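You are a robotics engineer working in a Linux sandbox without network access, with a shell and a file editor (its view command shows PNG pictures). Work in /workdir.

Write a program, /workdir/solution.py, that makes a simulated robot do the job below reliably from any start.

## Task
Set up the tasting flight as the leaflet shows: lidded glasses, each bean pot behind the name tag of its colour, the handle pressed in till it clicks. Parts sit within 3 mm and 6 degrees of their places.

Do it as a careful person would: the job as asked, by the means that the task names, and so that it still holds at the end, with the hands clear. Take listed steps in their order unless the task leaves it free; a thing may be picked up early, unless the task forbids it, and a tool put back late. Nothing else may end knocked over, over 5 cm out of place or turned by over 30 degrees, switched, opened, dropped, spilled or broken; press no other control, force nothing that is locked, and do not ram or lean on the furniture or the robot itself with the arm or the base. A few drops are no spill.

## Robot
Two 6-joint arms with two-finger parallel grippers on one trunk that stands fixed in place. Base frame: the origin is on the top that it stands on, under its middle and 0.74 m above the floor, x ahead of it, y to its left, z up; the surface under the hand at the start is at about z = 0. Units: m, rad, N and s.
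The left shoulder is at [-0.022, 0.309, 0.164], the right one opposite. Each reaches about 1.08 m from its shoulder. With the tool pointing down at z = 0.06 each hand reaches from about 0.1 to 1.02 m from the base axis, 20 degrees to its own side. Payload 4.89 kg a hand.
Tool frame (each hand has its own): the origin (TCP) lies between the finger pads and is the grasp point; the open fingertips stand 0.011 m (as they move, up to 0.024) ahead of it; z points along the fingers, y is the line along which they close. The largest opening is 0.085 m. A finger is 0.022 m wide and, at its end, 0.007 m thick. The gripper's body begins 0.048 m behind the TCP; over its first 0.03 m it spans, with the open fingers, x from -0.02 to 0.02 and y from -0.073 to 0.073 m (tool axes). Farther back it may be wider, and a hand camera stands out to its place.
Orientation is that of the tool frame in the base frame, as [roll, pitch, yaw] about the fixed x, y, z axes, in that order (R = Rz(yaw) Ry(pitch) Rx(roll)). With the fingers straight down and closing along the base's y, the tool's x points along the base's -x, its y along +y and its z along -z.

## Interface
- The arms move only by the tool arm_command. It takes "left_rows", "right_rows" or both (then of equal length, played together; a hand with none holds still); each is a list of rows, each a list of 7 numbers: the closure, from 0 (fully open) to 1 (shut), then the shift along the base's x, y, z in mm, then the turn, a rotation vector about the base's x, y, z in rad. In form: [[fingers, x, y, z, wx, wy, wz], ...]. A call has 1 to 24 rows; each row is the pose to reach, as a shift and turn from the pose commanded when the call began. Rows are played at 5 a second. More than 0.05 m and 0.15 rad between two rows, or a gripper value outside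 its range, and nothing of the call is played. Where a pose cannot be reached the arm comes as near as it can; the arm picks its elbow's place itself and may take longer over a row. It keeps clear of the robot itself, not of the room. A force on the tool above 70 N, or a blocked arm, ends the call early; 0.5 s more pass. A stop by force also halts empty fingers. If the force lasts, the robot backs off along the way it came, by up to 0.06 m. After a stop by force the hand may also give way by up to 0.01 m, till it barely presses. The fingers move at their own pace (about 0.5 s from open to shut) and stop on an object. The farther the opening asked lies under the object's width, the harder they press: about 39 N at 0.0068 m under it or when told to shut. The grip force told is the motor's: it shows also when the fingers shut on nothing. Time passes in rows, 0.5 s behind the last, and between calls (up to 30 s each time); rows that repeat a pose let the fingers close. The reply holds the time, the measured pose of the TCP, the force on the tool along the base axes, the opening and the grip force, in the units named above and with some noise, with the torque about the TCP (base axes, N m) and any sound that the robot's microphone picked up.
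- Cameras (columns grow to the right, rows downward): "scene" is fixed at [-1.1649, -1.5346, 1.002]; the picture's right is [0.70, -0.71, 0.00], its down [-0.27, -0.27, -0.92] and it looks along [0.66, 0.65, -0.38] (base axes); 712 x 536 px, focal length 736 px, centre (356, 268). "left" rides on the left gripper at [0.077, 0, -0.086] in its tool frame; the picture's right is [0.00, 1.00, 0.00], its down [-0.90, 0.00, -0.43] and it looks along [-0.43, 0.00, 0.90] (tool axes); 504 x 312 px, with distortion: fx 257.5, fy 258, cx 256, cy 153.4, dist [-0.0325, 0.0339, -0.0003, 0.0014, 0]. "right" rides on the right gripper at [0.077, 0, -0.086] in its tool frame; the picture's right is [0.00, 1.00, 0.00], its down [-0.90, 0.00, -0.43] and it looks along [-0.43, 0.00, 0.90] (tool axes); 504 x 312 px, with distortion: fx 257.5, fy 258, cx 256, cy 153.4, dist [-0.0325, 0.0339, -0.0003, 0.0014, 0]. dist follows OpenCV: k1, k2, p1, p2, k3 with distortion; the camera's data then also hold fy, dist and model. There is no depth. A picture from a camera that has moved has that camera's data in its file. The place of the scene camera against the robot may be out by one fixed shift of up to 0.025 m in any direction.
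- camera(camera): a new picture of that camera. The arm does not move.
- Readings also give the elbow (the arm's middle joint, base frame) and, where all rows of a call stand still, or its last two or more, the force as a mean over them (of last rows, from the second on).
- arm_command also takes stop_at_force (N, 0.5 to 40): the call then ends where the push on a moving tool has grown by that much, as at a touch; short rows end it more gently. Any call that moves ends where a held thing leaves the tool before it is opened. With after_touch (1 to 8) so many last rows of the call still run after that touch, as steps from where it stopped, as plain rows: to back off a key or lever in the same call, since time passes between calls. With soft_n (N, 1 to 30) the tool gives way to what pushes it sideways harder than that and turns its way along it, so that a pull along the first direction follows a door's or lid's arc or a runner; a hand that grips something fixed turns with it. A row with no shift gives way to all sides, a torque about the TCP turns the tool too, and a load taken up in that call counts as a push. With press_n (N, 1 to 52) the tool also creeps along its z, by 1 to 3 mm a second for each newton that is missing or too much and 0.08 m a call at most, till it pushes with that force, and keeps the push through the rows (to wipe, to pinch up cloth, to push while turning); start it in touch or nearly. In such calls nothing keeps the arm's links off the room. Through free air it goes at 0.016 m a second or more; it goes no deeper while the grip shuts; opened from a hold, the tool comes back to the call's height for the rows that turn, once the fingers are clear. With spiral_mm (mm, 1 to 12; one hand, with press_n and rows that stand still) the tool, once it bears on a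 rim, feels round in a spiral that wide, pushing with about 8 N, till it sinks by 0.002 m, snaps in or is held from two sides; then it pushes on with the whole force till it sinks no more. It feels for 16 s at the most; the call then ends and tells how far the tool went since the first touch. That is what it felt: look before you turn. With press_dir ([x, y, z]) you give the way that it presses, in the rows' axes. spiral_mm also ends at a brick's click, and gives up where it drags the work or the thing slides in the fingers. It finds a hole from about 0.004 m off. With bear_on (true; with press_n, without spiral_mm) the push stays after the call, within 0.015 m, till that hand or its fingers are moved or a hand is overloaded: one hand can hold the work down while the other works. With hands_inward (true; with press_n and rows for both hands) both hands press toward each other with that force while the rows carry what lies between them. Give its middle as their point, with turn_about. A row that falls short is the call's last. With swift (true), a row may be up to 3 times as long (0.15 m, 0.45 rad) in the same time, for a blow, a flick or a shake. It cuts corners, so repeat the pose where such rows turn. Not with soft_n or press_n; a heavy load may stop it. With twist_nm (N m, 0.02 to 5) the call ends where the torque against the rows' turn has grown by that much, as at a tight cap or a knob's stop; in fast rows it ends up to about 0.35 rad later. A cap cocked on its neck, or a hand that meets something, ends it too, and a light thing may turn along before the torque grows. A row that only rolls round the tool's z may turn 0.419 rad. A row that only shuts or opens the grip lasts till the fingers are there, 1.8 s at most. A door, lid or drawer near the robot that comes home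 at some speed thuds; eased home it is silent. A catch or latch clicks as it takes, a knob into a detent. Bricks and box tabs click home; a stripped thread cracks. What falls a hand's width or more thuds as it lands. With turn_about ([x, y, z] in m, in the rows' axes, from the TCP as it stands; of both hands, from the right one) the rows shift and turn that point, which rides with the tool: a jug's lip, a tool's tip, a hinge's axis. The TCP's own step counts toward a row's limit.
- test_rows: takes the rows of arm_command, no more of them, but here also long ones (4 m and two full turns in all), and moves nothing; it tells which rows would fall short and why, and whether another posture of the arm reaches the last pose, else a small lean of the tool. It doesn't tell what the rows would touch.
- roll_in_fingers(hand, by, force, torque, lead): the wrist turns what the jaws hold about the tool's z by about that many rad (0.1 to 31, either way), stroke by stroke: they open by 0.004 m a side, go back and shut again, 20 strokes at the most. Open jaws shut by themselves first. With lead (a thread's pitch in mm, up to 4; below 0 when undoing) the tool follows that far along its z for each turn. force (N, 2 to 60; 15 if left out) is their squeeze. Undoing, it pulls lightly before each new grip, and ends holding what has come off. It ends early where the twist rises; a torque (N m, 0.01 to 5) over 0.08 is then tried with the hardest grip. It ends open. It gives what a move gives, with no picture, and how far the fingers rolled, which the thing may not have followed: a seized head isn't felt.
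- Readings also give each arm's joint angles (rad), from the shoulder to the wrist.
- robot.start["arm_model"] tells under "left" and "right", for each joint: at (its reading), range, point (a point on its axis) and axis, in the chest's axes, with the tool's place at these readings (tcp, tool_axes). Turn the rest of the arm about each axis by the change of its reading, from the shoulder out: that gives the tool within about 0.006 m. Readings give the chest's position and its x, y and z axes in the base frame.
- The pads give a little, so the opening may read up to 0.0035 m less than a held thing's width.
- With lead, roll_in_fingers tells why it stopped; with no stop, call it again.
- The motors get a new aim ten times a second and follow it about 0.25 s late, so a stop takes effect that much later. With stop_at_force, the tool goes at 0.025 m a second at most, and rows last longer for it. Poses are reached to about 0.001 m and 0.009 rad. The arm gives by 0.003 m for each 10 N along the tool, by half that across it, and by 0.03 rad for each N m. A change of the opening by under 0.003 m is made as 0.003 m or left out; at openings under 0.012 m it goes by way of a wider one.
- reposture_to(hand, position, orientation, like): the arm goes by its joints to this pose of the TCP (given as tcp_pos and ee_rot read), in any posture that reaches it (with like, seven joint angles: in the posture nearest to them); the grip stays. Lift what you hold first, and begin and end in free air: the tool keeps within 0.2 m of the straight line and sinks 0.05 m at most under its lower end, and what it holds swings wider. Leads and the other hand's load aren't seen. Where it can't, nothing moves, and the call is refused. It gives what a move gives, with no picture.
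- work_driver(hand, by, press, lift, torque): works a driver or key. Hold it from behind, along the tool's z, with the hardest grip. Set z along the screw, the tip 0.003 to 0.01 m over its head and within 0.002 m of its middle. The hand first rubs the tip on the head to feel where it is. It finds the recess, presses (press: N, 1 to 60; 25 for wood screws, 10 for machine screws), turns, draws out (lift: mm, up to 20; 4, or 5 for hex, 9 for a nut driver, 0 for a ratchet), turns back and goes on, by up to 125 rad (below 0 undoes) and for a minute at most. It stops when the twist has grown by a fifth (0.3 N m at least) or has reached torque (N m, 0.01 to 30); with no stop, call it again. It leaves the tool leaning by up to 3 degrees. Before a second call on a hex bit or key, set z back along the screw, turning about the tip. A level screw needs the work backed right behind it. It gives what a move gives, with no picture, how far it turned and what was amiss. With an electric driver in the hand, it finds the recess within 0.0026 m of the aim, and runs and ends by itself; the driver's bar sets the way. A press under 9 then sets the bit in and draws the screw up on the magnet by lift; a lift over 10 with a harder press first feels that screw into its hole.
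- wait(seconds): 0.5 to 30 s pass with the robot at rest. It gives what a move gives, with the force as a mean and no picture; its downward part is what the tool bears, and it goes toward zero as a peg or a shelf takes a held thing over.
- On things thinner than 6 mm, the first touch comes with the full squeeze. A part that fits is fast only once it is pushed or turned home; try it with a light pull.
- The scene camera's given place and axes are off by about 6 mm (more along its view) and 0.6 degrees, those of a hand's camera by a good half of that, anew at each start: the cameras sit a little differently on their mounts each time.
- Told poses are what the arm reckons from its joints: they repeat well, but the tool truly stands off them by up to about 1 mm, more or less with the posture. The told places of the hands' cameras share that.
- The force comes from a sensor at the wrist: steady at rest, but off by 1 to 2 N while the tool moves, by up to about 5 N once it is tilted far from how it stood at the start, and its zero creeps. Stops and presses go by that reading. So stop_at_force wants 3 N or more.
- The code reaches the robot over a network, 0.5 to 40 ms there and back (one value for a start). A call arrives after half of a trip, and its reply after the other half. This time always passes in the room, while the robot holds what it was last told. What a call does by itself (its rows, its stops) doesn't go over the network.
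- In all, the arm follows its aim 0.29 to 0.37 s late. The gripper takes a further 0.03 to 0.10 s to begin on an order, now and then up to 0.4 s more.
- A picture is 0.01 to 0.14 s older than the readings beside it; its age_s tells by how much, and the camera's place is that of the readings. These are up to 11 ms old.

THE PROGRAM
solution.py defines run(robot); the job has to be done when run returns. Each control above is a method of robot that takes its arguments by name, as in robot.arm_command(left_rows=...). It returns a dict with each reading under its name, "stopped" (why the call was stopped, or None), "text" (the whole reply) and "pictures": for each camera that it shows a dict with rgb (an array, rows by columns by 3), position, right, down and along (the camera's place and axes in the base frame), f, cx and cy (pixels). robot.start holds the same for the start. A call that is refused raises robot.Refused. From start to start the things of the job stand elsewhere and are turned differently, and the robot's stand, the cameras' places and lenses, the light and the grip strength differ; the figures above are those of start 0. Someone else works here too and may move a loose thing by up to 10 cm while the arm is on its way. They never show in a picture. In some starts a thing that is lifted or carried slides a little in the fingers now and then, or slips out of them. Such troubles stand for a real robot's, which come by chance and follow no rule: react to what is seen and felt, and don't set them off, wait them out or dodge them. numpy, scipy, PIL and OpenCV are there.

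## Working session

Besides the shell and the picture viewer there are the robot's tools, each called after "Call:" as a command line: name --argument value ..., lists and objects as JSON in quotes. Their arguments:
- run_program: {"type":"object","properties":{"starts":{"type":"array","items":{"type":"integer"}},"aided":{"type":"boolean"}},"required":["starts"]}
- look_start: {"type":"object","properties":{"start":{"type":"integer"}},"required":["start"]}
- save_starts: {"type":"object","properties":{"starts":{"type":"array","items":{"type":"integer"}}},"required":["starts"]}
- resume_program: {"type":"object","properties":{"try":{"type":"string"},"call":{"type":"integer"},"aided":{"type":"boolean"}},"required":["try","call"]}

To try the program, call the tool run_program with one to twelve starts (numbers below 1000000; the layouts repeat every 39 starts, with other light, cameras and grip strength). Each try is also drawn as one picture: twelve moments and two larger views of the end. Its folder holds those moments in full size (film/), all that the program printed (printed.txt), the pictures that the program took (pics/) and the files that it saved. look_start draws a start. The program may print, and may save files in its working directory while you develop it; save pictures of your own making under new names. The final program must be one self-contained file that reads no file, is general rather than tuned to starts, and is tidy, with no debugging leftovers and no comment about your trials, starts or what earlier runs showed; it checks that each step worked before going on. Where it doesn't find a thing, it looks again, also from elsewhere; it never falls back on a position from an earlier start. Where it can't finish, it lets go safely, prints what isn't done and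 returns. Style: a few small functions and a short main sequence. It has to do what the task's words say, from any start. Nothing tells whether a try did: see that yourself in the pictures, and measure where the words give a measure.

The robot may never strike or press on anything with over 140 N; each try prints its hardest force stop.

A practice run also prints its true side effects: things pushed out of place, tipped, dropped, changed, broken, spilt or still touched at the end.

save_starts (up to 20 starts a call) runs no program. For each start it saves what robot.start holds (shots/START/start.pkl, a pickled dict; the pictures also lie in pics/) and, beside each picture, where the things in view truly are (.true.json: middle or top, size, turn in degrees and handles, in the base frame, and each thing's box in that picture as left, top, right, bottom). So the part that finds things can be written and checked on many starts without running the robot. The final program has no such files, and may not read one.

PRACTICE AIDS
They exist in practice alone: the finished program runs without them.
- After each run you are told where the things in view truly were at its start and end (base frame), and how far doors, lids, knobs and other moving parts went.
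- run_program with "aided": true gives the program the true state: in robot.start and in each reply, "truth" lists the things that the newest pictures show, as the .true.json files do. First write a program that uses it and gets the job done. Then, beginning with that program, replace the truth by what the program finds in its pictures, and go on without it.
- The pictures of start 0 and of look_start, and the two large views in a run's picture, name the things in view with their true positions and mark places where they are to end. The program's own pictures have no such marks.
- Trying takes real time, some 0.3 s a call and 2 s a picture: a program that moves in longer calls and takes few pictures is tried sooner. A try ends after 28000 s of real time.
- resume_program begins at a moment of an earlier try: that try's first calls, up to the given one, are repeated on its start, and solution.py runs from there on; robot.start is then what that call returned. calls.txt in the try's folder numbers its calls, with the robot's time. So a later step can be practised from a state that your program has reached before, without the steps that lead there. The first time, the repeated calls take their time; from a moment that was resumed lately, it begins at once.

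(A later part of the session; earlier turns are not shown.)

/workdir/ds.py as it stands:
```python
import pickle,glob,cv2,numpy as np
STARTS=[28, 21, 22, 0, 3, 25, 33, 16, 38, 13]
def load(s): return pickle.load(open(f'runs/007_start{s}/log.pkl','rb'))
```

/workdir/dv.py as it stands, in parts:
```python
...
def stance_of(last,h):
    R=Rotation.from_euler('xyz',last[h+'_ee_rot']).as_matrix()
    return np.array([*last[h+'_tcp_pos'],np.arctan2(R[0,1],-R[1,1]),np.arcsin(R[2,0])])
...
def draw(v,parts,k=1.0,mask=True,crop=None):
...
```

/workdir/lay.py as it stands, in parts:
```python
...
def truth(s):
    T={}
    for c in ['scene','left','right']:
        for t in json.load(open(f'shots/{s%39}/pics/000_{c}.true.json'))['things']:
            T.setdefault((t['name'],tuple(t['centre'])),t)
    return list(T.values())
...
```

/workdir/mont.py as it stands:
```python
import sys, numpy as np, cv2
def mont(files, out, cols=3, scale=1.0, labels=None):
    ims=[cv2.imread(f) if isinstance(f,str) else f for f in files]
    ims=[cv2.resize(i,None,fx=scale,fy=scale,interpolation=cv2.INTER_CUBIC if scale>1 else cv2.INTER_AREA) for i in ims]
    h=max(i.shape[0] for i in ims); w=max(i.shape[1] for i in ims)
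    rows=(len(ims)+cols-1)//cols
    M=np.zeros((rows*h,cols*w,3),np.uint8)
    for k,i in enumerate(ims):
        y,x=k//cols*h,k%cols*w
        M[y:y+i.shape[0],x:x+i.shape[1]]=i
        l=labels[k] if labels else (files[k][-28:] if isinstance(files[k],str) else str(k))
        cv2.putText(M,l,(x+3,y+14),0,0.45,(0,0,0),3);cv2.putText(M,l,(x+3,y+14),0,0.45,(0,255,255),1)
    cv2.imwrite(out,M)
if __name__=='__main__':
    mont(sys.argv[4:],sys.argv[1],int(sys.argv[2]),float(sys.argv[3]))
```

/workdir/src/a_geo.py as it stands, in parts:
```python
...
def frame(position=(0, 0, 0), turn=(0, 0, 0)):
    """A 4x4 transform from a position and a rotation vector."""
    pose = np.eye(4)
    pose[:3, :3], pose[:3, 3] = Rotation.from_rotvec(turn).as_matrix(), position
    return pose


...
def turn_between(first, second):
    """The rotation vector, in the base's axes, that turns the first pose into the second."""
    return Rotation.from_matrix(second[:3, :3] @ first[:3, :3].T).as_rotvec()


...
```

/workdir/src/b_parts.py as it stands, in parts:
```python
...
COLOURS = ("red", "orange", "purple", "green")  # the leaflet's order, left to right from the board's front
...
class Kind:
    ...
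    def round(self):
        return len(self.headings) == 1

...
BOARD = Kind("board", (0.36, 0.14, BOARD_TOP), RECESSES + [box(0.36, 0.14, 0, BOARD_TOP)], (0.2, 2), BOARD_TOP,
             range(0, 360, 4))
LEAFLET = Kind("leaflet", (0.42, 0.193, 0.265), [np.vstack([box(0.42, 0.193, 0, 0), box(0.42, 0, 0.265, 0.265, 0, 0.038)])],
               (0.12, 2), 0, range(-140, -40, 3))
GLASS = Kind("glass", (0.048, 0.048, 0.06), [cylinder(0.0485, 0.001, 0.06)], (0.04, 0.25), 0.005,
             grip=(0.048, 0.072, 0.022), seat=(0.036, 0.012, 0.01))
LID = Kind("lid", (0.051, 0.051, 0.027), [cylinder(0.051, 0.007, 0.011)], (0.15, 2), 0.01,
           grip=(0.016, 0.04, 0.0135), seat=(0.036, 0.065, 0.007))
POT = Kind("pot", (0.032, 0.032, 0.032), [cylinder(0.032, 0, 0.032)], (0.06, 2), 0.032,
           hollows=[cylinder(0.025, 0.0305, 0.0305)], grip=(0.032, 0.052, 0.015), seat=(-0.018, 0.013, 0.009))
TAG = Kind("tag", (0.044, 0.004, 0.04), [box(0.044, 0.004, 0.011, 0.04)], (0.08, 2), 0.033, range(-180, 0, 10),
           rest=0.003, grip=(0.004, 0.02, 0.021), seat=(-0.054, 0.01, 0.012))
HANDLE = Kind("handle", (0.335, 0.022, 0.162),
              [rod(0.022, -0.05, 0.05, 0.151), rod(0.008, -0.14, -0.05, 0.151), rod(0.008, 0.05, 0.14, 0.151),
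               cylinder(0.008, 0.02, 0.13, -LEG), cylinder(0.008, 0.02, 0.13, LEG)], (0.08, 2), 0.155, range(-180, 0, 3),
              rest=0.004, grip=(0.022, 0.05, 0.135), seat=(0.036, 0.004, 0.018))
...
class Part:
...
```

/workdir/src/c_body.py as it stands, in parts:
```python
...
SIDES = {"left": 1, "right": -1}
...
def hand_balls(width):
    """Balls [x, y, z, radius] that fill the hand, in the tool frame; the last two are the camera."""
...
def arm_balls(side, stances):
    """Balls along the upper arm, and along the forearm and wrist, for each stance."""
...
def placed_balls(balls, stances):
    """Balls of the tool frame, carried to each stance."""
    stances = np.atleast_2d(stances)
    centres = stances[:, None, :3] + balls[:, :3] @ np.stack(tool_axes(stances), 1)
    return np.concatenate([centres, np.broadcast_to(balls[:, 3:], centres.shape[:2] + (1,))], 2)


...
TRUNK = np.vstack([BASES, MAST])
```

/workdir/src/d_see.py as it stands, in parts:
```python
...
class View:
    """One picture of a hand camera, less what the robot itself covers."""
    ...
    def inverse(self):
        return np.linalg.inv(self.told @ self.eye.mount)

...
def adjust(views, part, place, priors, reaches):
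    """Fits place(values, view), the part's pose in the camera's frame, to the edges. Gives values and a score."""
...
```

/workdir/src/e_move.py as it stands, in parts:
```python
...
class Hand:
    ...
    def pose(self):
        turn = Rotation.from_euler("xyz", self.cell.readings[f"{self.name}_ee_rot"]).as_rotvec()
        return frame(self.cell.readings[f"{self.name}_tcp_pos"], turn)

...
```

View /workdir/runs/008_start28/film.png

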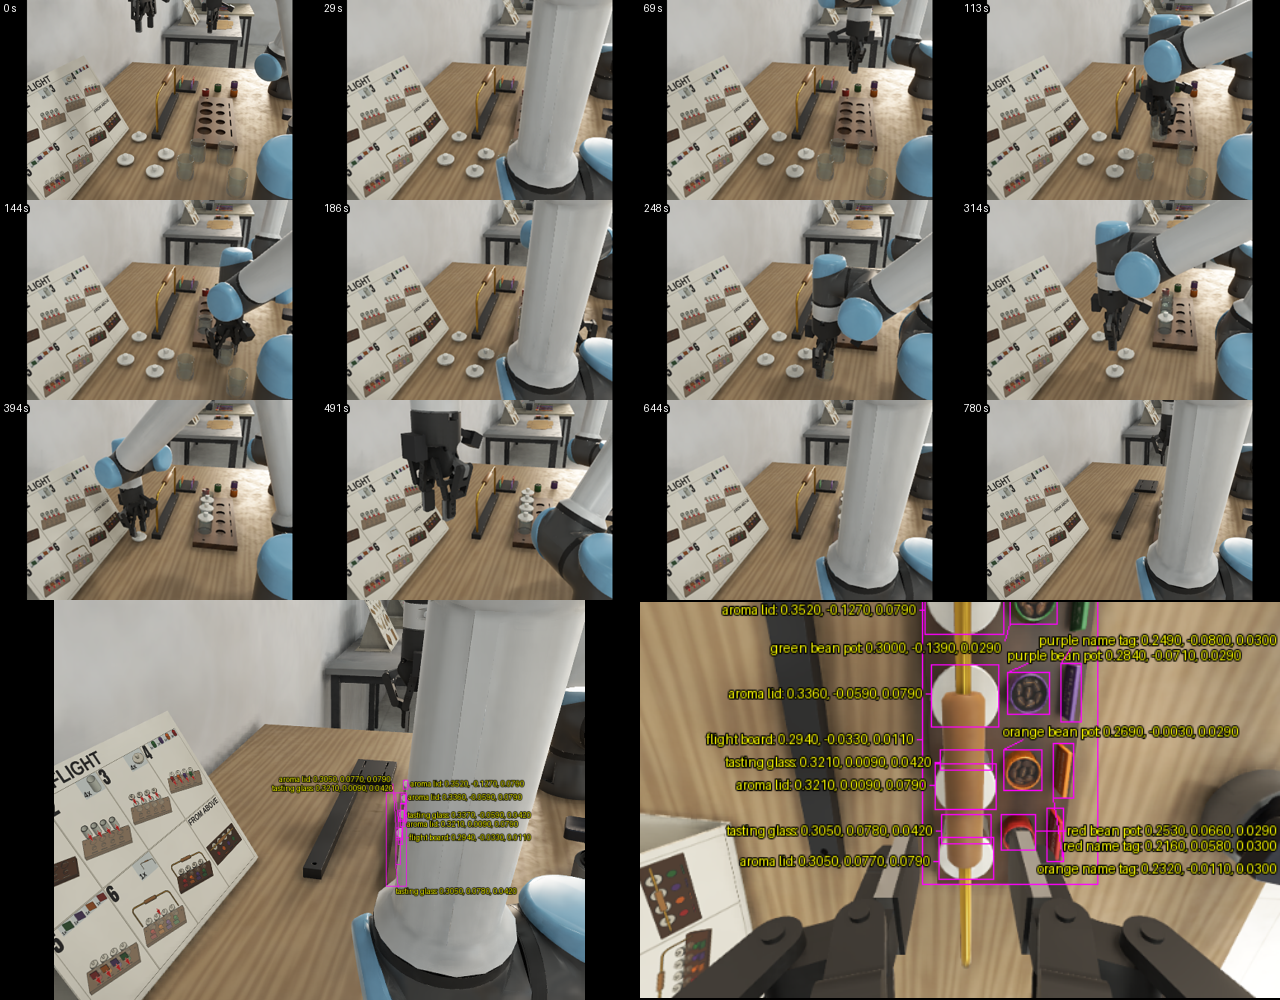

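```bash
cd /workdir && cat runs/008_start13/printed.txt | cut -c1-170 | sed 's/stopped in row//; s/the force on the tool changed by as much as was asked; the commanded pose now lies on the row.s line, as far along as the tool got/FORCE/' | grep -v "load\|board" | tail -90
```

```text
[286 p30] hover lid 0.9839 [-0.2328  0.0951] -1.907e-09 [0.457  0.2837 0.038  3.1416 0.    ]
[296 p30] shut 0.0156 [-0.2069  0.1158 -0.2649] [ 0.0016 -0.003  -0.0076]
[313 p32] settled [-0.1108  0.2443  0.0105] [-0.0039 -0.0011 -0.0012] [ 0.1879 -0.1892  0.1027  1.969   0.    ]
[316 p32] down  9 (left hand): the force on the tool changed by as much as was asked; the commanded pose now lies on the row's line, as far along as the too
[319 p33] check 0.9684 [-0.0917 -0.4606]
[324 p34] hover lid 0.984 [-0.0432  0.4741] 2.478e-09 [0.3594 0.1407 0.038  2.618  0.    ]
[336 p34] shut 0 [-0.0662 -0.2897  0.6351] [-0.0031  0.0018 -0.002 ]
TROUBLE lid the fingers missed the lid
[340 p35] hover lid 0.987 [-0.3169  0.3694] 2.363e-09 [0.5075 0.0753 0.038  2.618  0.    ]
[351 p35] shut 0.016 [ 0.2003 -0.4322 -0.0649] [ 0.0041 -0.0001 -0.004 ]
[364 p37] settled [-0.5197 -0.0894 -1.1924] [0.0031 0.0053 0.0034] [ 0.2389 -0.0618  0.1029  1.9846  0.    ]
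[366 p37] down None [ 0.8803 -0.0894  0.1076] [-0.1, 0.7, 3.9]
[370 p38] check 0.983 [ 0.8043 -0.5145]
[373 p39] hover lid 0.9742 [0.1543 0.2412] 1.54e-08 [0.3493 0.2629 0.038  2.8798 0.    ]
[384 p39] shut 0.016 [ 0.1909 -0.4328  0.5351] [-0.0064 -0.0024 -0.0068]
[396 p41] settled [-0.398   0.1637 -0.1932] [ 0.005  -0.0039  0.0019] [0.2646 0.0036 0.1035 1.9842 0.    ]
[397 p41] down  6 (left hand): the force on the tool changed by as much as was asked; the commanded pose now lies on the row's line, as far along as the too
[402 p41] spiral  3 (left hand): it sank and bears again, or is held from two sides; the commanded pose is now the measured one [ 0.102  -0.0363 -0.7932] [0
[405 p42] check 0.9682 [-0.5627 -1.5896]
[427 p43] hover red pot 0.7263 [0.7839 0.0296] -3.189e-10 [ 0.3338 -0.3644  0.0386  2.8798  0.    ]
[438 p43] shut 0.0316 [ 0.1094 -0.4451  0.684 ] [-0.004  -0.001  -0.0058]
[451 p45] settled [0.4403 0.936  0.4   ] [ 0.004   0.0059 -0.0059] [ 0.2392 -0.209   0.0523  2.7691  0.    ]
[452 p45] down  7 (right hand): the force on the tool changed by as much as was asked; the commanded pose now lies on the row's line, as far along as the to
[459 p45] spiral  3 (right hand): it sank and bears again, or is held from two sides; the commanded pose is now the measured one [ 1.0403 -1.264   0.1   ] [
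[462 p46] check 0.5987 [ 0.8403 -0.5493]
[484 p47] hover orange pot 0.5751 [0.1224 0.33  ] -2.156e-10 [ 0.157  -0.3547  0.0408  0.7854 -0.3   ]
TROUBLE orange pot the left hand did not arrive (it fell short)
[511 p48] hover purple pot 0.6489 [ 1.4302 -0.0884] 8.965e-09 [ 0.3268 -0.4443  0.04    2.8798  0.15  ]
[522 p48] shut 0.0312 [-0.104   0.4416  0.3054] [-0.0064 -0.0024 -0.001 ]
[535 p50] settled [-0.1994 -0.1015  0.1   ] [ 0.0033 -0.0013  0.0006] [ 0.2914 -0.0834  0.0533  2.7686  0.15  ]
[538 p50] down  10 (right hand): the force on the tool changed by as much as was asked; the commanded pose now lies on the row's line, as far along as the t
[542 p51] check 0.6116 [0.5629 0.6888]
[545 p52] hover green pot 0.6797 [1.4573 0.8546] -5.529e-09 [ 0.2087 -0.4783  0.041   3.1416  0.45  ]
[556 p52] shut 0.032 [ 0.5108  0.0913 -0.3495] [-0.0032 -0.005  -0.002 ]
[570 p54] settled [ 0.8511  0.1613 -0.0652] [ 0.001  -0.0014  0.0004] [ 0.3211 -0.0199  0.0537  2.7684  0.45  ]
[572 p54] down  6 (right hand): the force on the tool changed by as much as was asked; the commanded pose now lies on the row's line, as far along as the to
[578 p54] spiral  3 (right hand): it sank and bears again, or is held from two sides; the commanded pose is now the measured one [ 0.5511 -1.2387  0.6348] [
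[582 p55] check 0.654 [ 0.2521 -0.4373]
[588 p56] hover red tag 0.8794 [0.4578 0.1718] 0.02014 [ 0.3982 -0.4334  0.0484  1.6187  0.    ]
[600 p56] shut 0.004 [-0.3169 -0.3381  0.3405] [ 0.002   0.0007 -0.0109]
[615 p58] settled [-0.1064  0.039  -1.1   ] [-0.0048 -0.0041  0.0046] [ 0.2718 -0.2264  0.0557 -1.9449  0.    ]
[618 p58] down None [-0.0064 -0.261   0.1   ] [-0.2, -1.0, 3.6]
[621 p59] check 0.9445 [-0.296  -0.0758]
[628 p60] hover orange tag 0.7153 [0.2786 1.8256] 0.03688 [ 0.4546 -0.4326  0.0484  1.5752  0.    ]
[640 p60] shut 0.004 [-0.4738  0.349   0.0405] [ 0.0037  0.0077 -0.003 ]
[657 p62] settled [ 0.0782 -0.0882 -0.1   ] [-0.0016  0.0013 -0.0051] [ 0.2975 -0.1611  0.0554 -1.9459  0.    ]
[659 p62] down  5 (right hand): the force on the tool changed by as much as was asked; the commanded pose now lies on the row's line, as far along as the to
[663 p62] spiral  3 (right hand): it sank and bears again, or is held from two sides; the commanded pose is now the measured one [-1.2218 -2.5882 -0.3   ] [
[667 p63] check 0.8708 [-0.4163 -0.4882]
[675 p64] hover purple tag 0.9702 [ 0.2653 -0.0313] -0.01456 [ 0.3955 -0.3694  0.0484  1.6238  0.    ]
[686 p64] shut 0.004 [ 0.0365 -0.5465  0.3405] [ 0.005  -0.0004 -0.0032]
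[703 p66] settled [-0.465  -0.4221 -0.6   ] [-0.0006 -0.0015 -0.0001] [ 0.3232 -0.096   0.0557 -1.9459  0.    ]
[706 p66] down None [ 0.035  -0.1221 -0.4   ] [-0.4, -0.9, 3.2]
[709 p67] check 0.9703 [-0.0532  0.4753]
[714 p68] hover green tag 0.9719 [-0.5261 -0.7615] -0.002987 [ 0.4521 -0.3674  0.0484 -1.5308  0.    ]
[725 p68] shut 0.004 [-0.3621  0.3739  0.5405] [-0.0047 -0.0068  0.0068]
[744 p70] settled [ 1.0765 -0.1946 -0.5041] [ 0.006   0.0015 -0.0004] [ 0.3488 -0.0308  0.0559  1.1957  0.    ]
[747 p70] down None [-0.5235 -0.1946 -0.3041] [0.3, 0.1, 2.6]
[751 p71] check 0.922 [-3.4637 -3.0958]
[756 p72] hover handle 0.6187 [ 1.3731 -0.8016] 0.01096 [ 0.4469 -0.0994  0.1633  1.6145  0.    ]
[766 p72] shut 0.022 [-0.1776 -0.5074  0.3197] [ 0.0003 -0.0056 -0.0004]
[782 p74] settled [ 0.444   0.4368 -0.4   ] [-0.0041  0.0033 -0.0023] [ 0.2276 -0.0922  0.1636 -1.9441  0.    ]
[784 p74] down  6 (right hand): the force on the tool changed by as much as was asked; the commanded pose now lies on the row's line, as far along as the to
[788 p74] spiral  3 (right hand): it sank and bears again, or is held from two sides; the commanded pose is now the measured one [-1.556  -6.1632  8.6   ] [
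[788 p74] time: 787.7
left_tcp_pos: [-0.1092, 0.9749, 0.3301]
left_ee_rot: [3.136, -0.003, -1.04]
left_ft_force: [0.2, -0.1, 0.3]
left_mean force: [0.32, -0.31, 0.54]
left_wrist_torque: [0.01, 0.01, -0.02]
left_grip_width: 0.052
left_grip_force: 0.0
left_joint angles: [-2.098, 0.175, 0.0, 1.422, 1.593, 1.576, 0.003]
left_elbow: [0.029, 0.4871, 0.583]
right_tcp_pos: [0.2247, -0.1019, 0.1722]
right_ee_rot: [3.14, 0.0, -1.972]
right_ft_force: [0.4, 0.4, 1.5]
right_mean force: [-1.6, -4.88, 9.42]
right_wrist_torque: [0.19, 0.06, -0.02]
right_grip_width: 0.0216
right_grip_force: 41.7
right_joint angles: [0.709, -0.305, 0.0, 2.283, 1.977, 1.569, -0.461]
right_elbow: [-0.0417, -0.498, 0.569]
right joints allow a turn about the tool's z of: [3.491, -2.443]
the right tool went since the first touch: [-0.0019, -0.0057, -0.0079]
chest position: [0.0001, -0.0001, 0.1639]
chest axes: [[1.0, 0.0, 0.0], [0.0, 1.0, 0.0], [0.0, 0.0, 1.0]]
 3 (right hand): it sank and bears again, or is held from two sides; the commanded pose is now the measured one
[791 p75] check 0.6793 [-3.83   -3.3041]
real 1153 cpu 33 sim 791.4
```

```bash
cd /workdir && tail -22 runs/008_start16/calls.txt | cut -c1-700; ls runs/008_start16
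```

```text
58 136.1 s arm_command
59 137.8 s arm_command
60 139.5 s arm_command
61 139.5 s camera
62 142.6 s arm_command
63 142.6 s camera
64 145.1 s arm_command
65 147.7 s arm_command
66 147.8 s camera
67 151.7 s arm_command
68 152.8 s arm_command
69 153.9 s arm_command
70 155.0 s arm_command
71 156.1 s arm_command
72 157.2 s arm_command
73 158.9 s arm_command
74 160.8 s arm_command
75 165.1 s arm_command
76 165.1 s camera
77 167.1 s arm_command
78 167.1 s camera
79 167.1 s camera
calls.txt
film
film.png
log.pkl
pics
printed.txt
solution.py
```

```bash
cd /workdir && cat > t11.py <<'E'
from dv import *
for s,idx in ((16,(18,19,20,21,22)),(13,(33,34,46,47))):
    L=pickle.load(open(f'runs/008_start{s}/log.pkl','rb'))['log']
    for i in idx:
        l=L[i]; r=l['last']; print(s,i,l['hand'],r['time'],r['left_tcp_pos'],r['left_ee_rot'],r['left_joint angles'],r['right_tcp_pos'],r.get('stopped'))
        t=r['text'].split('\n'); print('   ',[x for x in t if not any(x.startswith(k) for k in('left_','right_','chest','time'))])
for t in truth(16): print(t['name'],t['centre'],t.get('yaw'))
E
python3 t11.py; cat t8.py
```

```text
16 18 left 142.6 [0.1779, 0.478, 0.1253] [-3.138, -0.599, -3.14] [-0.768, -0.56, 0.0, 2.536, 1.517, 1.969, -0.672] [-0.1089, -0.9748, 0.3299] None
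    ["left joints allow a turn about the tool's z of: [2.269, -3.665]"]
16 19 left 147.7 [0.2741, 0.4073, 0.1244] [3.136, -0.15, -3.14] [-0.51, -0.656, 0.0, 2.548, 1.765, 1.648, -0.503] [-0.109, -0.9748, 0.3299] None
    ["left joints allow a turn about the tool's z of: [2.443, -3.491]"]
16 20 left 165.1 [0.3499, 0.0979, 0.1542] [3.142, -0.152, 2.278] [0.552, 0.009, 0.0, 2.042, 1.906, 1.618, -0.309] [-0.1091, -0.9749, 0.33] None
    ["left joints allow a turn about the tool's z of: [2.618, -3.316]"]
16 21 left 167.1 [0.3493, 0.0988, 0.0818] [3.14, -0.157, 2.271] [0.552, 0.119, 0.0, 2.145, 2.114, 1.621, -0.316] [-0.1091, -0.9749, 0.3298] None
    ["left joints allow a turn about the tool's z of: [2.618, -3.316]"]
16 22 right 167.1 [0.3493, 0.0988, 0.0818] [3.14, -0.157, 2.271] [0.552, 0.119, 0.0, 2.145, 2.114, 1.621, -0.316] [-0.1091, -0.9749, 0.3298] None
    ["left joints allow a turn about the tool's z of: [2.618, -3.316]"]
13 33 left 324.5 [0.3599, 0.1404, 0.1182] [-3.138, -0.002, 2.616] [0.415, -0.075, 0.0, 2.265, 2.189, 1.567, -0.11] [-0.1091, -0.9747, 0.3303] None
    ["left joints allow a turn about the tool's z of: [2.793, -3.142]"]
13 34 left 340.0 [0.5072, 0.0756, 0.118] [3.136, -0.004, 2.625] [0.419, 0.284, 0.0, 1.857, 2.138, 1.578, -0.098] [-0.109, -0.9746, 0.3302] None
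    ["left joints allow a turn about the tool's z of: [2.967, -3.142]"]
13 46 left 484.2 [0.157, -0.3547, 0.1212] [3.14, 0.298, 0.779] [1.189, 0.681, 0.0, 1.293, 2.093, 1.297, -1.159] [-0.1091, -0.9747, 0.3301] None
    ["left joints allow a turn about the tool's z of: [0.698, -0.524]"]
13 47 right 511.2 [-0.1092, 0.9748, 0.3301] [3.136, -0.003, -1.04] [-2.098, 0.175, 0.0, 1.422, 1.592, 1.576, 0.002] [0.3266, -0.4439, 0.1198] None
    ["right joints allow a turn about the tool's z of: [3.316, -2.618]"]
flight board [0.315, 0.138, 0.011] -95.0
tasting glass [0.272, 0.407, 0.03] -133.0
aroma lid [0.446, 0.358, 0.014] -86.0
red bean pot [0.272, -0.1, 0.016] -122.0
red name tag [0.326, -0.197, 0.023] -100.0
tasting glass [0.17, 0.478, 0.03] -135.0
aroma lid [0.41, 0.522, 0.014] -125.0
orange bean pot [0.101, 0.035, 0.016] -18.0
orange name tag [0.381, -0.207, 0.023] -100.0
tasting glass [0.363, 0.374, 0.03] -116.0
aroma lid [0.542, 0.355, 0.014] -87.0
purple bean pot [0.264, -0.179, 0.016] 2.0
purple name tag [0.338, -0.134, 0.023] -100.0
tasting glass [0.312, 0.508, 0.03] -89.0
aroma lid [0.482, 0.455, 0.014] -81.0
green bean pot [0.159, -0.085, 0.016] 59.0
from dv import *
R=pickle.load(open('runs/005_start0/reach.pkl','rb'))
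def gap(a,b): return (np.linalg.norm(a[:,None,:3]-b[None,:,:3],axis=2)-a[:,None,3]-b[None,:,3]).min(1)
rows=[]
for q,t in R:
    ok=t.startswith('every'); r4='short: row 4 ' in t
    if not(ok or r4) or abs(to_polar(1,q)[3])>3: continue
    H=placed_balls(hand_balls(.085),q)[0]; u,f,span=arm_balls(1,q)
    g=[gap(H,TRUNK[:8]),gap(H,TRUNK[8:]),gap(H,u[0])]
    rows.append([ok,*q,span[0]]+[x[sl].min() for x in g for sl in (slice(0,18),slice(18,23),slice(23,25))]+[gap(f[0],TRUNK).min(),gap(f[0][-3:],u[0]).min(),gap(u[0],TRUNK[8:]).min()])
A=np.array(rows); O=A[A[:,0]==1]; print(len(O),len(A)); print('span, base f/b/c, mast f/b/c, upper f/b/c, fore-trunk, wrist-upper, upper-mast'); print(O[:,6:].min(0))
F=A[A[:,0]==0]; m=F[:,7:].min(1); print(F[np.argsort(-m)][:25,1:].round(3))
print('ok near mast'); print(O[np.argsort(O[:,10:13].min(1))][:14,1:13].round(3))
N=F[np.hypot(F[:,1],F[:,2])<.16]; print('fail near mast'); print(N[np.argsort(-N[:,10:13].min(1))][:14,1:13].round(3))
print('ok near base'); print(O[np.argsort(O[:,7:10].min(1))][:8,1:].round(3))
print('fail near base'); N=F[(F[:,6]>.16)&(F[:,13:16].min(1)>.02)&(F[:,10:13].min(1)>.03)]; print(N[np.argsort(-N[:,7:10].min(1))][:8,1:].round(3))
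```

View /workdir/runs/008_start16/film.png

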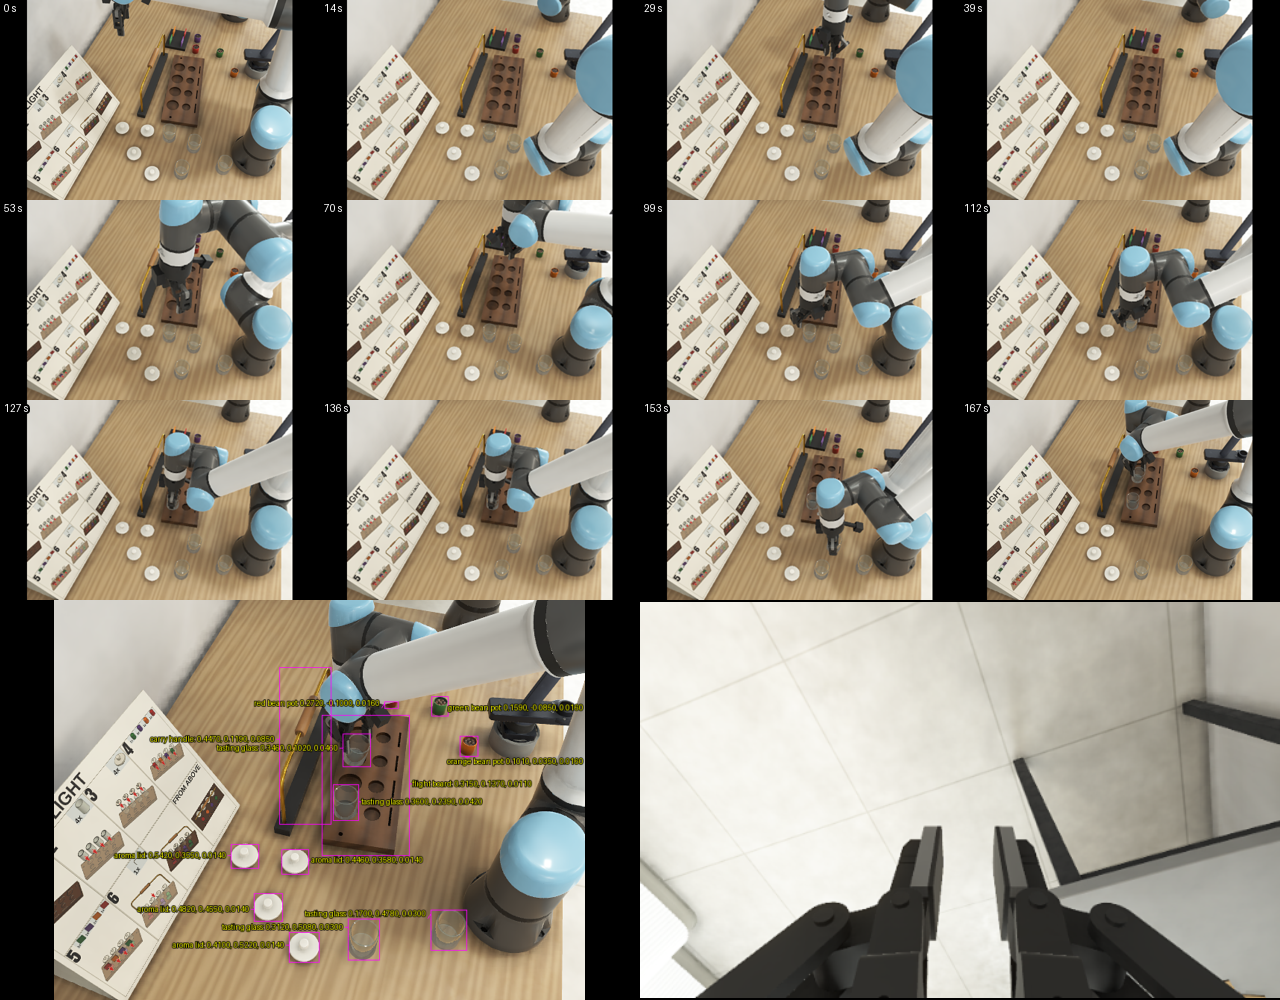

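```bash
cd /workdir && cat > t11.py <<'E'
from dv import *
L=pickle.load(open(f'runs/008_start16/log.pkl','rb'))['log']
for i in (19,20,21):
    print(L[i]['last']['text'][:330].replace('\n',' | '))
ims=[cv2.resize(L[i]['pic']['rgb'][...,::-1],None,fx=1.3,fy=1.3) for i in (15,16,20,21)]
cv2.imwrite('v/a.png',np.vstack([np.hstack(ims[:2]),np.hstack(ims[2:])]))
E
python3 t11.py; cat mont.py
```

```text
time: 147.7 | left_tcp_pos: [0.2741, 0.4073, 0.1244] | left_ee_rot: [3.136, -0.15, -3.14] | left_ft_force: [0.1, -0.2, -0.4] | left_wrist_torque: [0.02, 0.01, 0.01] | left_grip_width: 0.0723 | left_grip_force: 0.0 | left_joint angles: [-0.51, -0.656, 0.0, 2.548, 1.765, 1.648, -0.503] | left_elbow: [-0.1629, 0.2878, 0.501] | right_tcp_pos: [-0.109
time: 165.1 | left_tcp_pos: [0.3499, 0.0979, 0.1542] | left_ee_rot: [3.142, -0.152, 2.278] | left_ft_force: [-0.4, -0.7, -0.8] | left_wrist_torque: [0.06, -0.07, -0.02] | left_grip_width: 0.0467 | left_grip_force: 33.3 | left_joint angles: [0.552, 0.009, 0.0, 2.042, 1.906, 1.618, -0.309] | left_elbow: [0.0602, 0.4121, 0.589] | right_tcp_pos: [-0.
time: 167.1 | left_tcp_pos: [0.3493, 0.0988, 0.0818] | left_ee_rot: [3.14, -0.157, 2.271] | left_ft_force: [-8.6, 7.4, 27.3] | left_wrist_torque: [0.32, 0.24, 0.08] | left_grip_width: 0.0467 | left_grip_force: 33.8 | left_joint angles: [0.552, 0.119, 0.0, 2.145, 2.114, 1.621, -0.316] | left_elbow: [0.0989, 0.388, 0.586] | right_tcp_pos: [-0.1091,
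import sys, numpy as np, cv2
def mont(files, out, cols=3, scale=1.0, labels=None):
    ims=[cv2.imread(f) if isinstance(f,str) else f for f in files]
    ims=[cv2.resize(i,None,fx=scale,fy=scale,interpolation=cv2.INTER_CUBIC if scale>1 else cv2.INTER_AREA) for i in ims]
    h=max(i.shape[0] for i in ims); w=max(i.shape[1] for i in ims)
    rows=(len(ims)+cols-1)//cols
    M=np.zeros((rows*h,cols*w,3),np.uint8)
    for k,i in enumerate(ims):
        y,x=k//cols*h,k%cols*w
        M[y:y+i.shape[0],x:x+i.shape[1]]=i
        l=labels[k] if labels else (files[k][-28:] if isinstance(files[k],str) else str(k))
        cv2.putText(M,l,(x+3,y+14),0,0.45,(0,0,0),3);cv2.putText(M,l,(x+3,y+14),0,0.45,(0,255,255),1)
    cv2.imwrite(out,M)
if __name__=='__main__':
    mont(sys.argv[4:],sys.argv[1],int(sys.argv[2]),float(sys.argv[3]))
```

View /workdir/v/a.png

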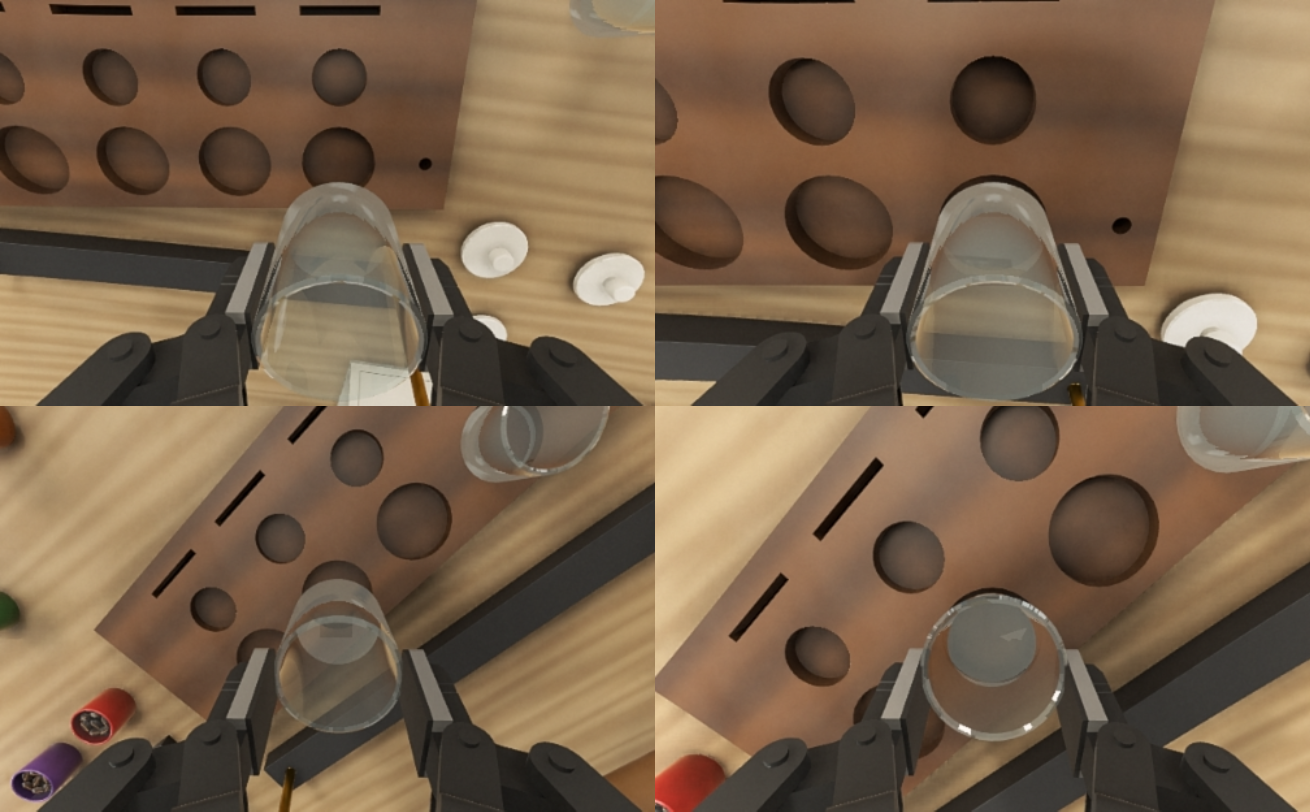

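```bash
cd /workdir && cat >> dv.py <<'E'
class _E: pass
def load_run(path):
    D=pickle.load(open(path+'/log.pkl','rb')); L=D['log']; V=[]
    for l in L:
        h=l['hand']; B=[TRUNK]; e=_E(); e.mount,e.wood=D['eyes'][h]
        for g,s in SIDES.items():
            q=stance_of(l['last'],g); u,f,_=arm_balls(s,q); B+=[u[0],f[0],placed_balls(hand_balls(min(.085,l['last'][g+'_grip_width']))[:-7 if g==h else None],q)[0]]
        v=View(e,l['pic'],np.vstack(B)); v.raw=l['pic']['rgb']; v.l=l; v.hand=h
        v.tool=frame(l['last'][h+'_tcp_pos'],Rotation.from_euler('xyz',l['last'][h+'_ee_rot']).as_rotvec()); V.append(v)
    return V
def parts_of(l):
    P=[Part(BOARD,'dark'),Part(LEAFLET,'white')]+[Part(GLASS,'clear') for _ in range(4)]+[Part(LID,'white') for _ in range(4)]+[Part(k,c) for k in (POT,TAG) for c in COLOURS]+[Part(HANDLE,'brass')]
    for p,q,c in zip(P,l['poses'],l['columns']): p.pose,p.column=q,c
    return P
E
cat > t11.py <<'E'
from dv import *
V=load_run('runs/008_start16'); ims=[]
for i in (15,20,21):
    v=V[i]; l=v.l; p=parts_of(l)[l['load']]; tool=v.inverse()@v.tool; best=[]
    for d in (0,.007,.014,.021,.028):
        for a in (-.2,0,.2):
            g=frame((0,0,d),(0,a,0))@l['grip']
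            sl=lambda x: frame((x[0],x[3],x[1]),(0,x[2],0))@g
            val,sc=adjust([v],p,lambda x,view:tool@sl(x),(.01,.01,.2,.001),(9,6,4,3,2)); G=sl(val)
            best.append((sc,G))
    best.sort(key=lambda b:-b[0])
    for sc,G in best[:3]: print(i,round(sc,2),(v.tool@G-v.tool@l['grip'])[:3,3]*1000,turn_between(l['grip'],G))
    p.pose=v.tool@best[0][1]; ims.append(draw(v,[p],2,crop=(p.pose[:3,3]+[0,0,.03],200)))
mont(ims,'v/a.png',3)
E
python3 t11.py; grep -h "down\|spiral" runs/008_start{0,13,16,28}/printed.txt | sed 's/stopped in row.*got/FORCE/; s/stopped in row.*one/SANK/' | cut -c1-110 | grep -B1 spiral
```

```text
15 0.74 [ 1.0905  0.2281 -0.6713] [ 0.     -0.0198  0.    ]
15 0.73 [ 1.0717  0.2304 -0.8006] [ 0.     -0.0119  0.    ]
15 0.54 [-1.6085  0.2381 10.9726] [ 0.     -0.3547  0.    ]
20 0.96 [  0.9237  -0.4907 -33.329 ] [ 0.     -0.0065  0.    ]
20 0.96 [  0.9197  -0.4906 -33.2792] [ 0.     -0.0076  0.    ]
20 0.83 [  0.3704   0.3443 -33.8537] [0.    0.027 0.   ]
21 0.91 [  4.4831  -4.0695 -20.7973] [ 0.     -0.2424  0.    ]
21 0.91 [  4.4875  -4.0671 -20.7949] [ 0.     -0.2424  0.    ]
21 0.91 [  4.5242  -4.1141 -20.7987] [ 0.     -0.2434  0.    ]
[244 p29] down FORCE [0.0319 0.5844 2.7452] [0.4, -0.1, 0.9]
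[262 p29] spiral None [-3.1681 -2.5156 -0.0548] [0.9, 11.3, 8.0]
--
[397 p41] down FORCE [-0.198  -0.2363  6.5068] [0.0, 0.1, 0.9]
[402 p41] spiral SANK [ 0.102  -0.0363 -0.7932] [0.6, -0.3, 2.2]
[452 p45] down FORCE [ 0.5403 -0.164   7.    ] [0.9, -0.7, -0.4]
[459 p45] spiral SANK [ 1.0403 -1.264   0.1   ] [0.4, -0.5, 0.2]
--
[572 p54] down FORCE [0.6511 0.1613 7.6348] [-0.6, 0.3, -1.4]
[578 p54] spiral SANK [ 0.5511 -1.2387  0.6348] [-0.1, 0.2, -1.9]
--
[659 p62] down FORCE [ 0.0782 -0.1882 11.8   ] [1.0, -0.4, 1.0]
[663 p62] spiral SANK [-1.2218 -2.5882 -0.3   ] [0.8, -0.4, 0.8]
--
[784 p74] down FORCE [ 0.244  -0.2632 16.5   ] [0.7, -1.1, -0.7]
[788 p74] spiral SANK [-1.556  -6.1632  8.6   ] [0.4, 0.4, 1.5]
[127 p17] down FORCE [ 0.1622 -0.164   3.0182] [0.0, -0.1, 1.2]
[136 p17] spiral SANK [ 1.6622 -0.864  -0.1818] [-0.4, -0.1, 1.6]
--
[263 p29] down FORCE [ 0.1191 -0.1127  2.2771] [0.2, 0.4, 0.4]
[271 p29] spiral SANK [-0.8809 -0.1127 -0.3229] [-1.1, 0.0, 0.6]
--
[605 p65] down FORCE [-0.2339 -0.202  12.0944] [-0.3, -0.6, 0.2]
[612 p65] spiral SANK [ 0.0661 -3.502   0.1944] [-0.7, -0.9, 0.9]
[649 p69] down FORCE [0.1873 0.6729 5.8   ] [-0.9, 0.2, -0.6]
[656 p69] spiral SANK [-2.2127  1.6729  0.    ] [-0.6, 0.0, 0.4]
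[690 p73] down FORCE [-0.0825  0.038  12.0955] [-0.3, 0.1, 0.4]
[699 p73] spiral SANK [-0.1825 -4.462  -0.0045] [-0.4, -0.4, 0.9]
[732 p77] down FORCE [ 0.1388  0.1486 11.7956] [-0.2, -0.2, 0.1]
[740 p77] spiral SANK [ 0.0388 -3.8514 -0.3044] [-0.8, -0.4, 0.5]
[771 p81] down FORCE [-0.2382  0.3578 17.7   ] [-0.2, -0.2, 0.4]
[777 p81] spiral SANK [-0.5382  3.0578 -0.4   ] [0.5, 1.6, -4.0]
```

View /workdir/v/a.png

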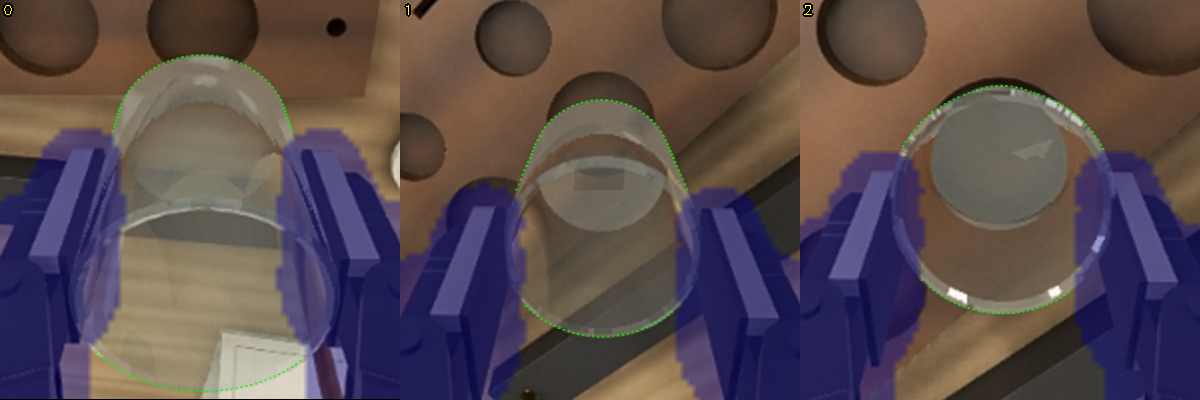

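View /workdir/runs/008_start0/film.png

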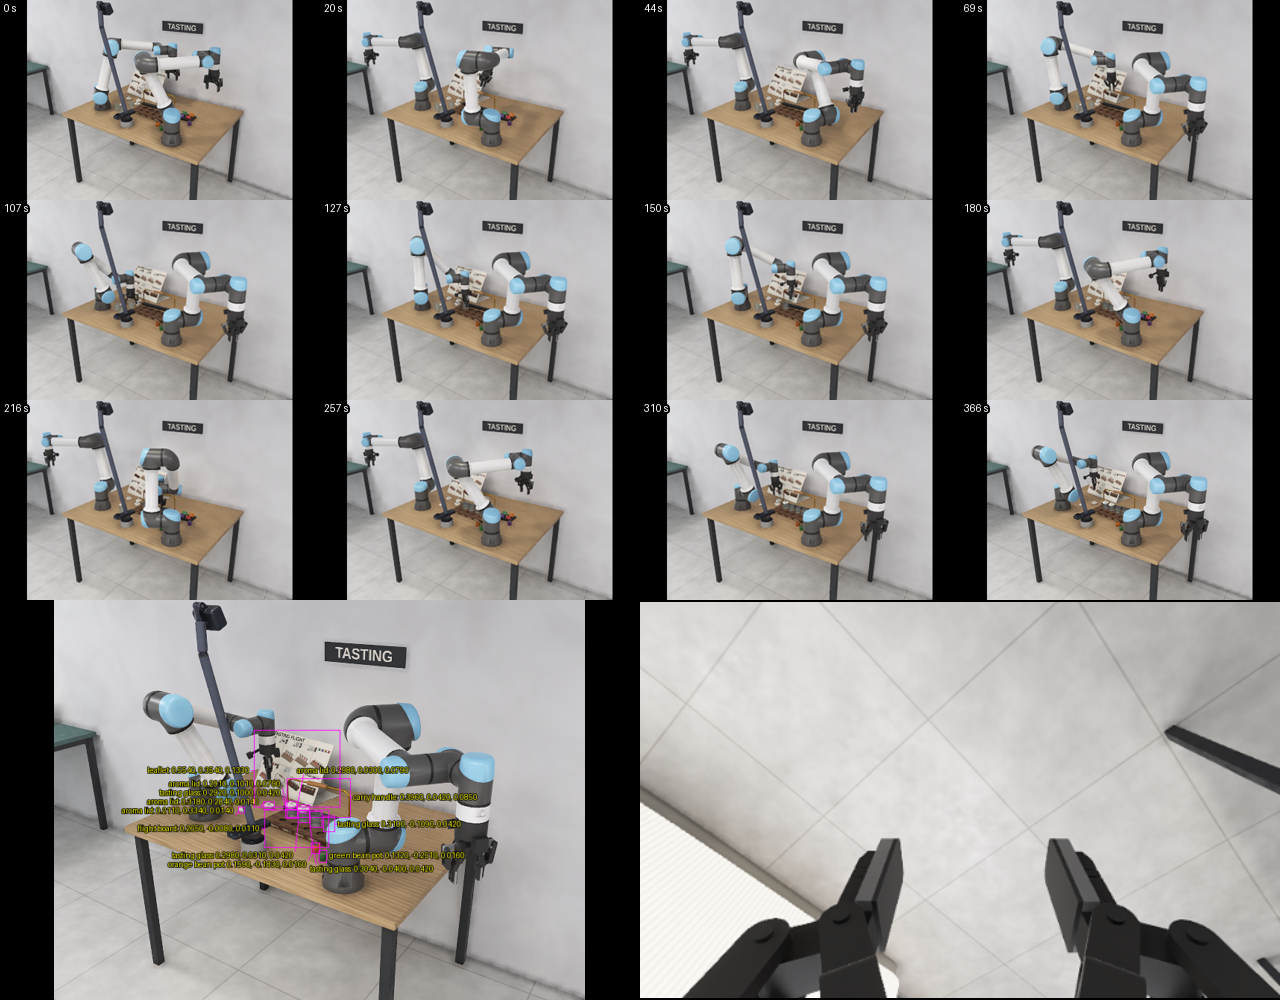

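```bash
cd /workdir && cat > t11.py <<'E'
from dv import *
V=load_run('runs/008_start13'); ims=[]
for i in (43,44,67,68,69,70,71,72,73):
    v=V[i]; l=v.l; P=parts_of(l); show=[P[0]]
    if l['load'] is not None: p=P[l['load']]; p.pose=v.tool@l['grip']; show.append(p)
    ims.append(draw(v,show,1.0))
mont(ims,'v/a.png',3)
E
python3 t11.py; grep "board\|load" runs/008_start13/printed.txt | tail -12
```

```text
[698 p66] load 0.3899 [ 3.4042  0.0042  0.0227 -0.4005]
[709 p67] board 0.3419 [-0.554  -0.2527] -0.0006624
[737 p69] board 0.5152 [0.9396 2.882 ] 0.001381
[739 p70] board 0.4092 [0.332  0.0256] 0.002259
[739 p70] load 0.449 [-0.1894  6.6105 27.2647 -0.2624]
[739 p70] load 0.4107 [ 3.0313  0.004   0.0208 -0.4594]
[751 p71] board 0.4459 [-0.2037  0.4841] -0.001833
[775 p73] board 0.7082 [-1.3217 -3.5673] -0.00239
[777 p74] board 0.6212 [-0.0878  0.0196] 0.0007523
[777 p74] load 0.3504 [ -1.2021   5.7452 -29.8296   0.5408]
[777 p74] load 0.3059 [ 0.6293  0.0048 -0.0637  0.527 ]
[791 p75] board 0.8964 [-0.2307 -0.2693] -2.389e-05
```

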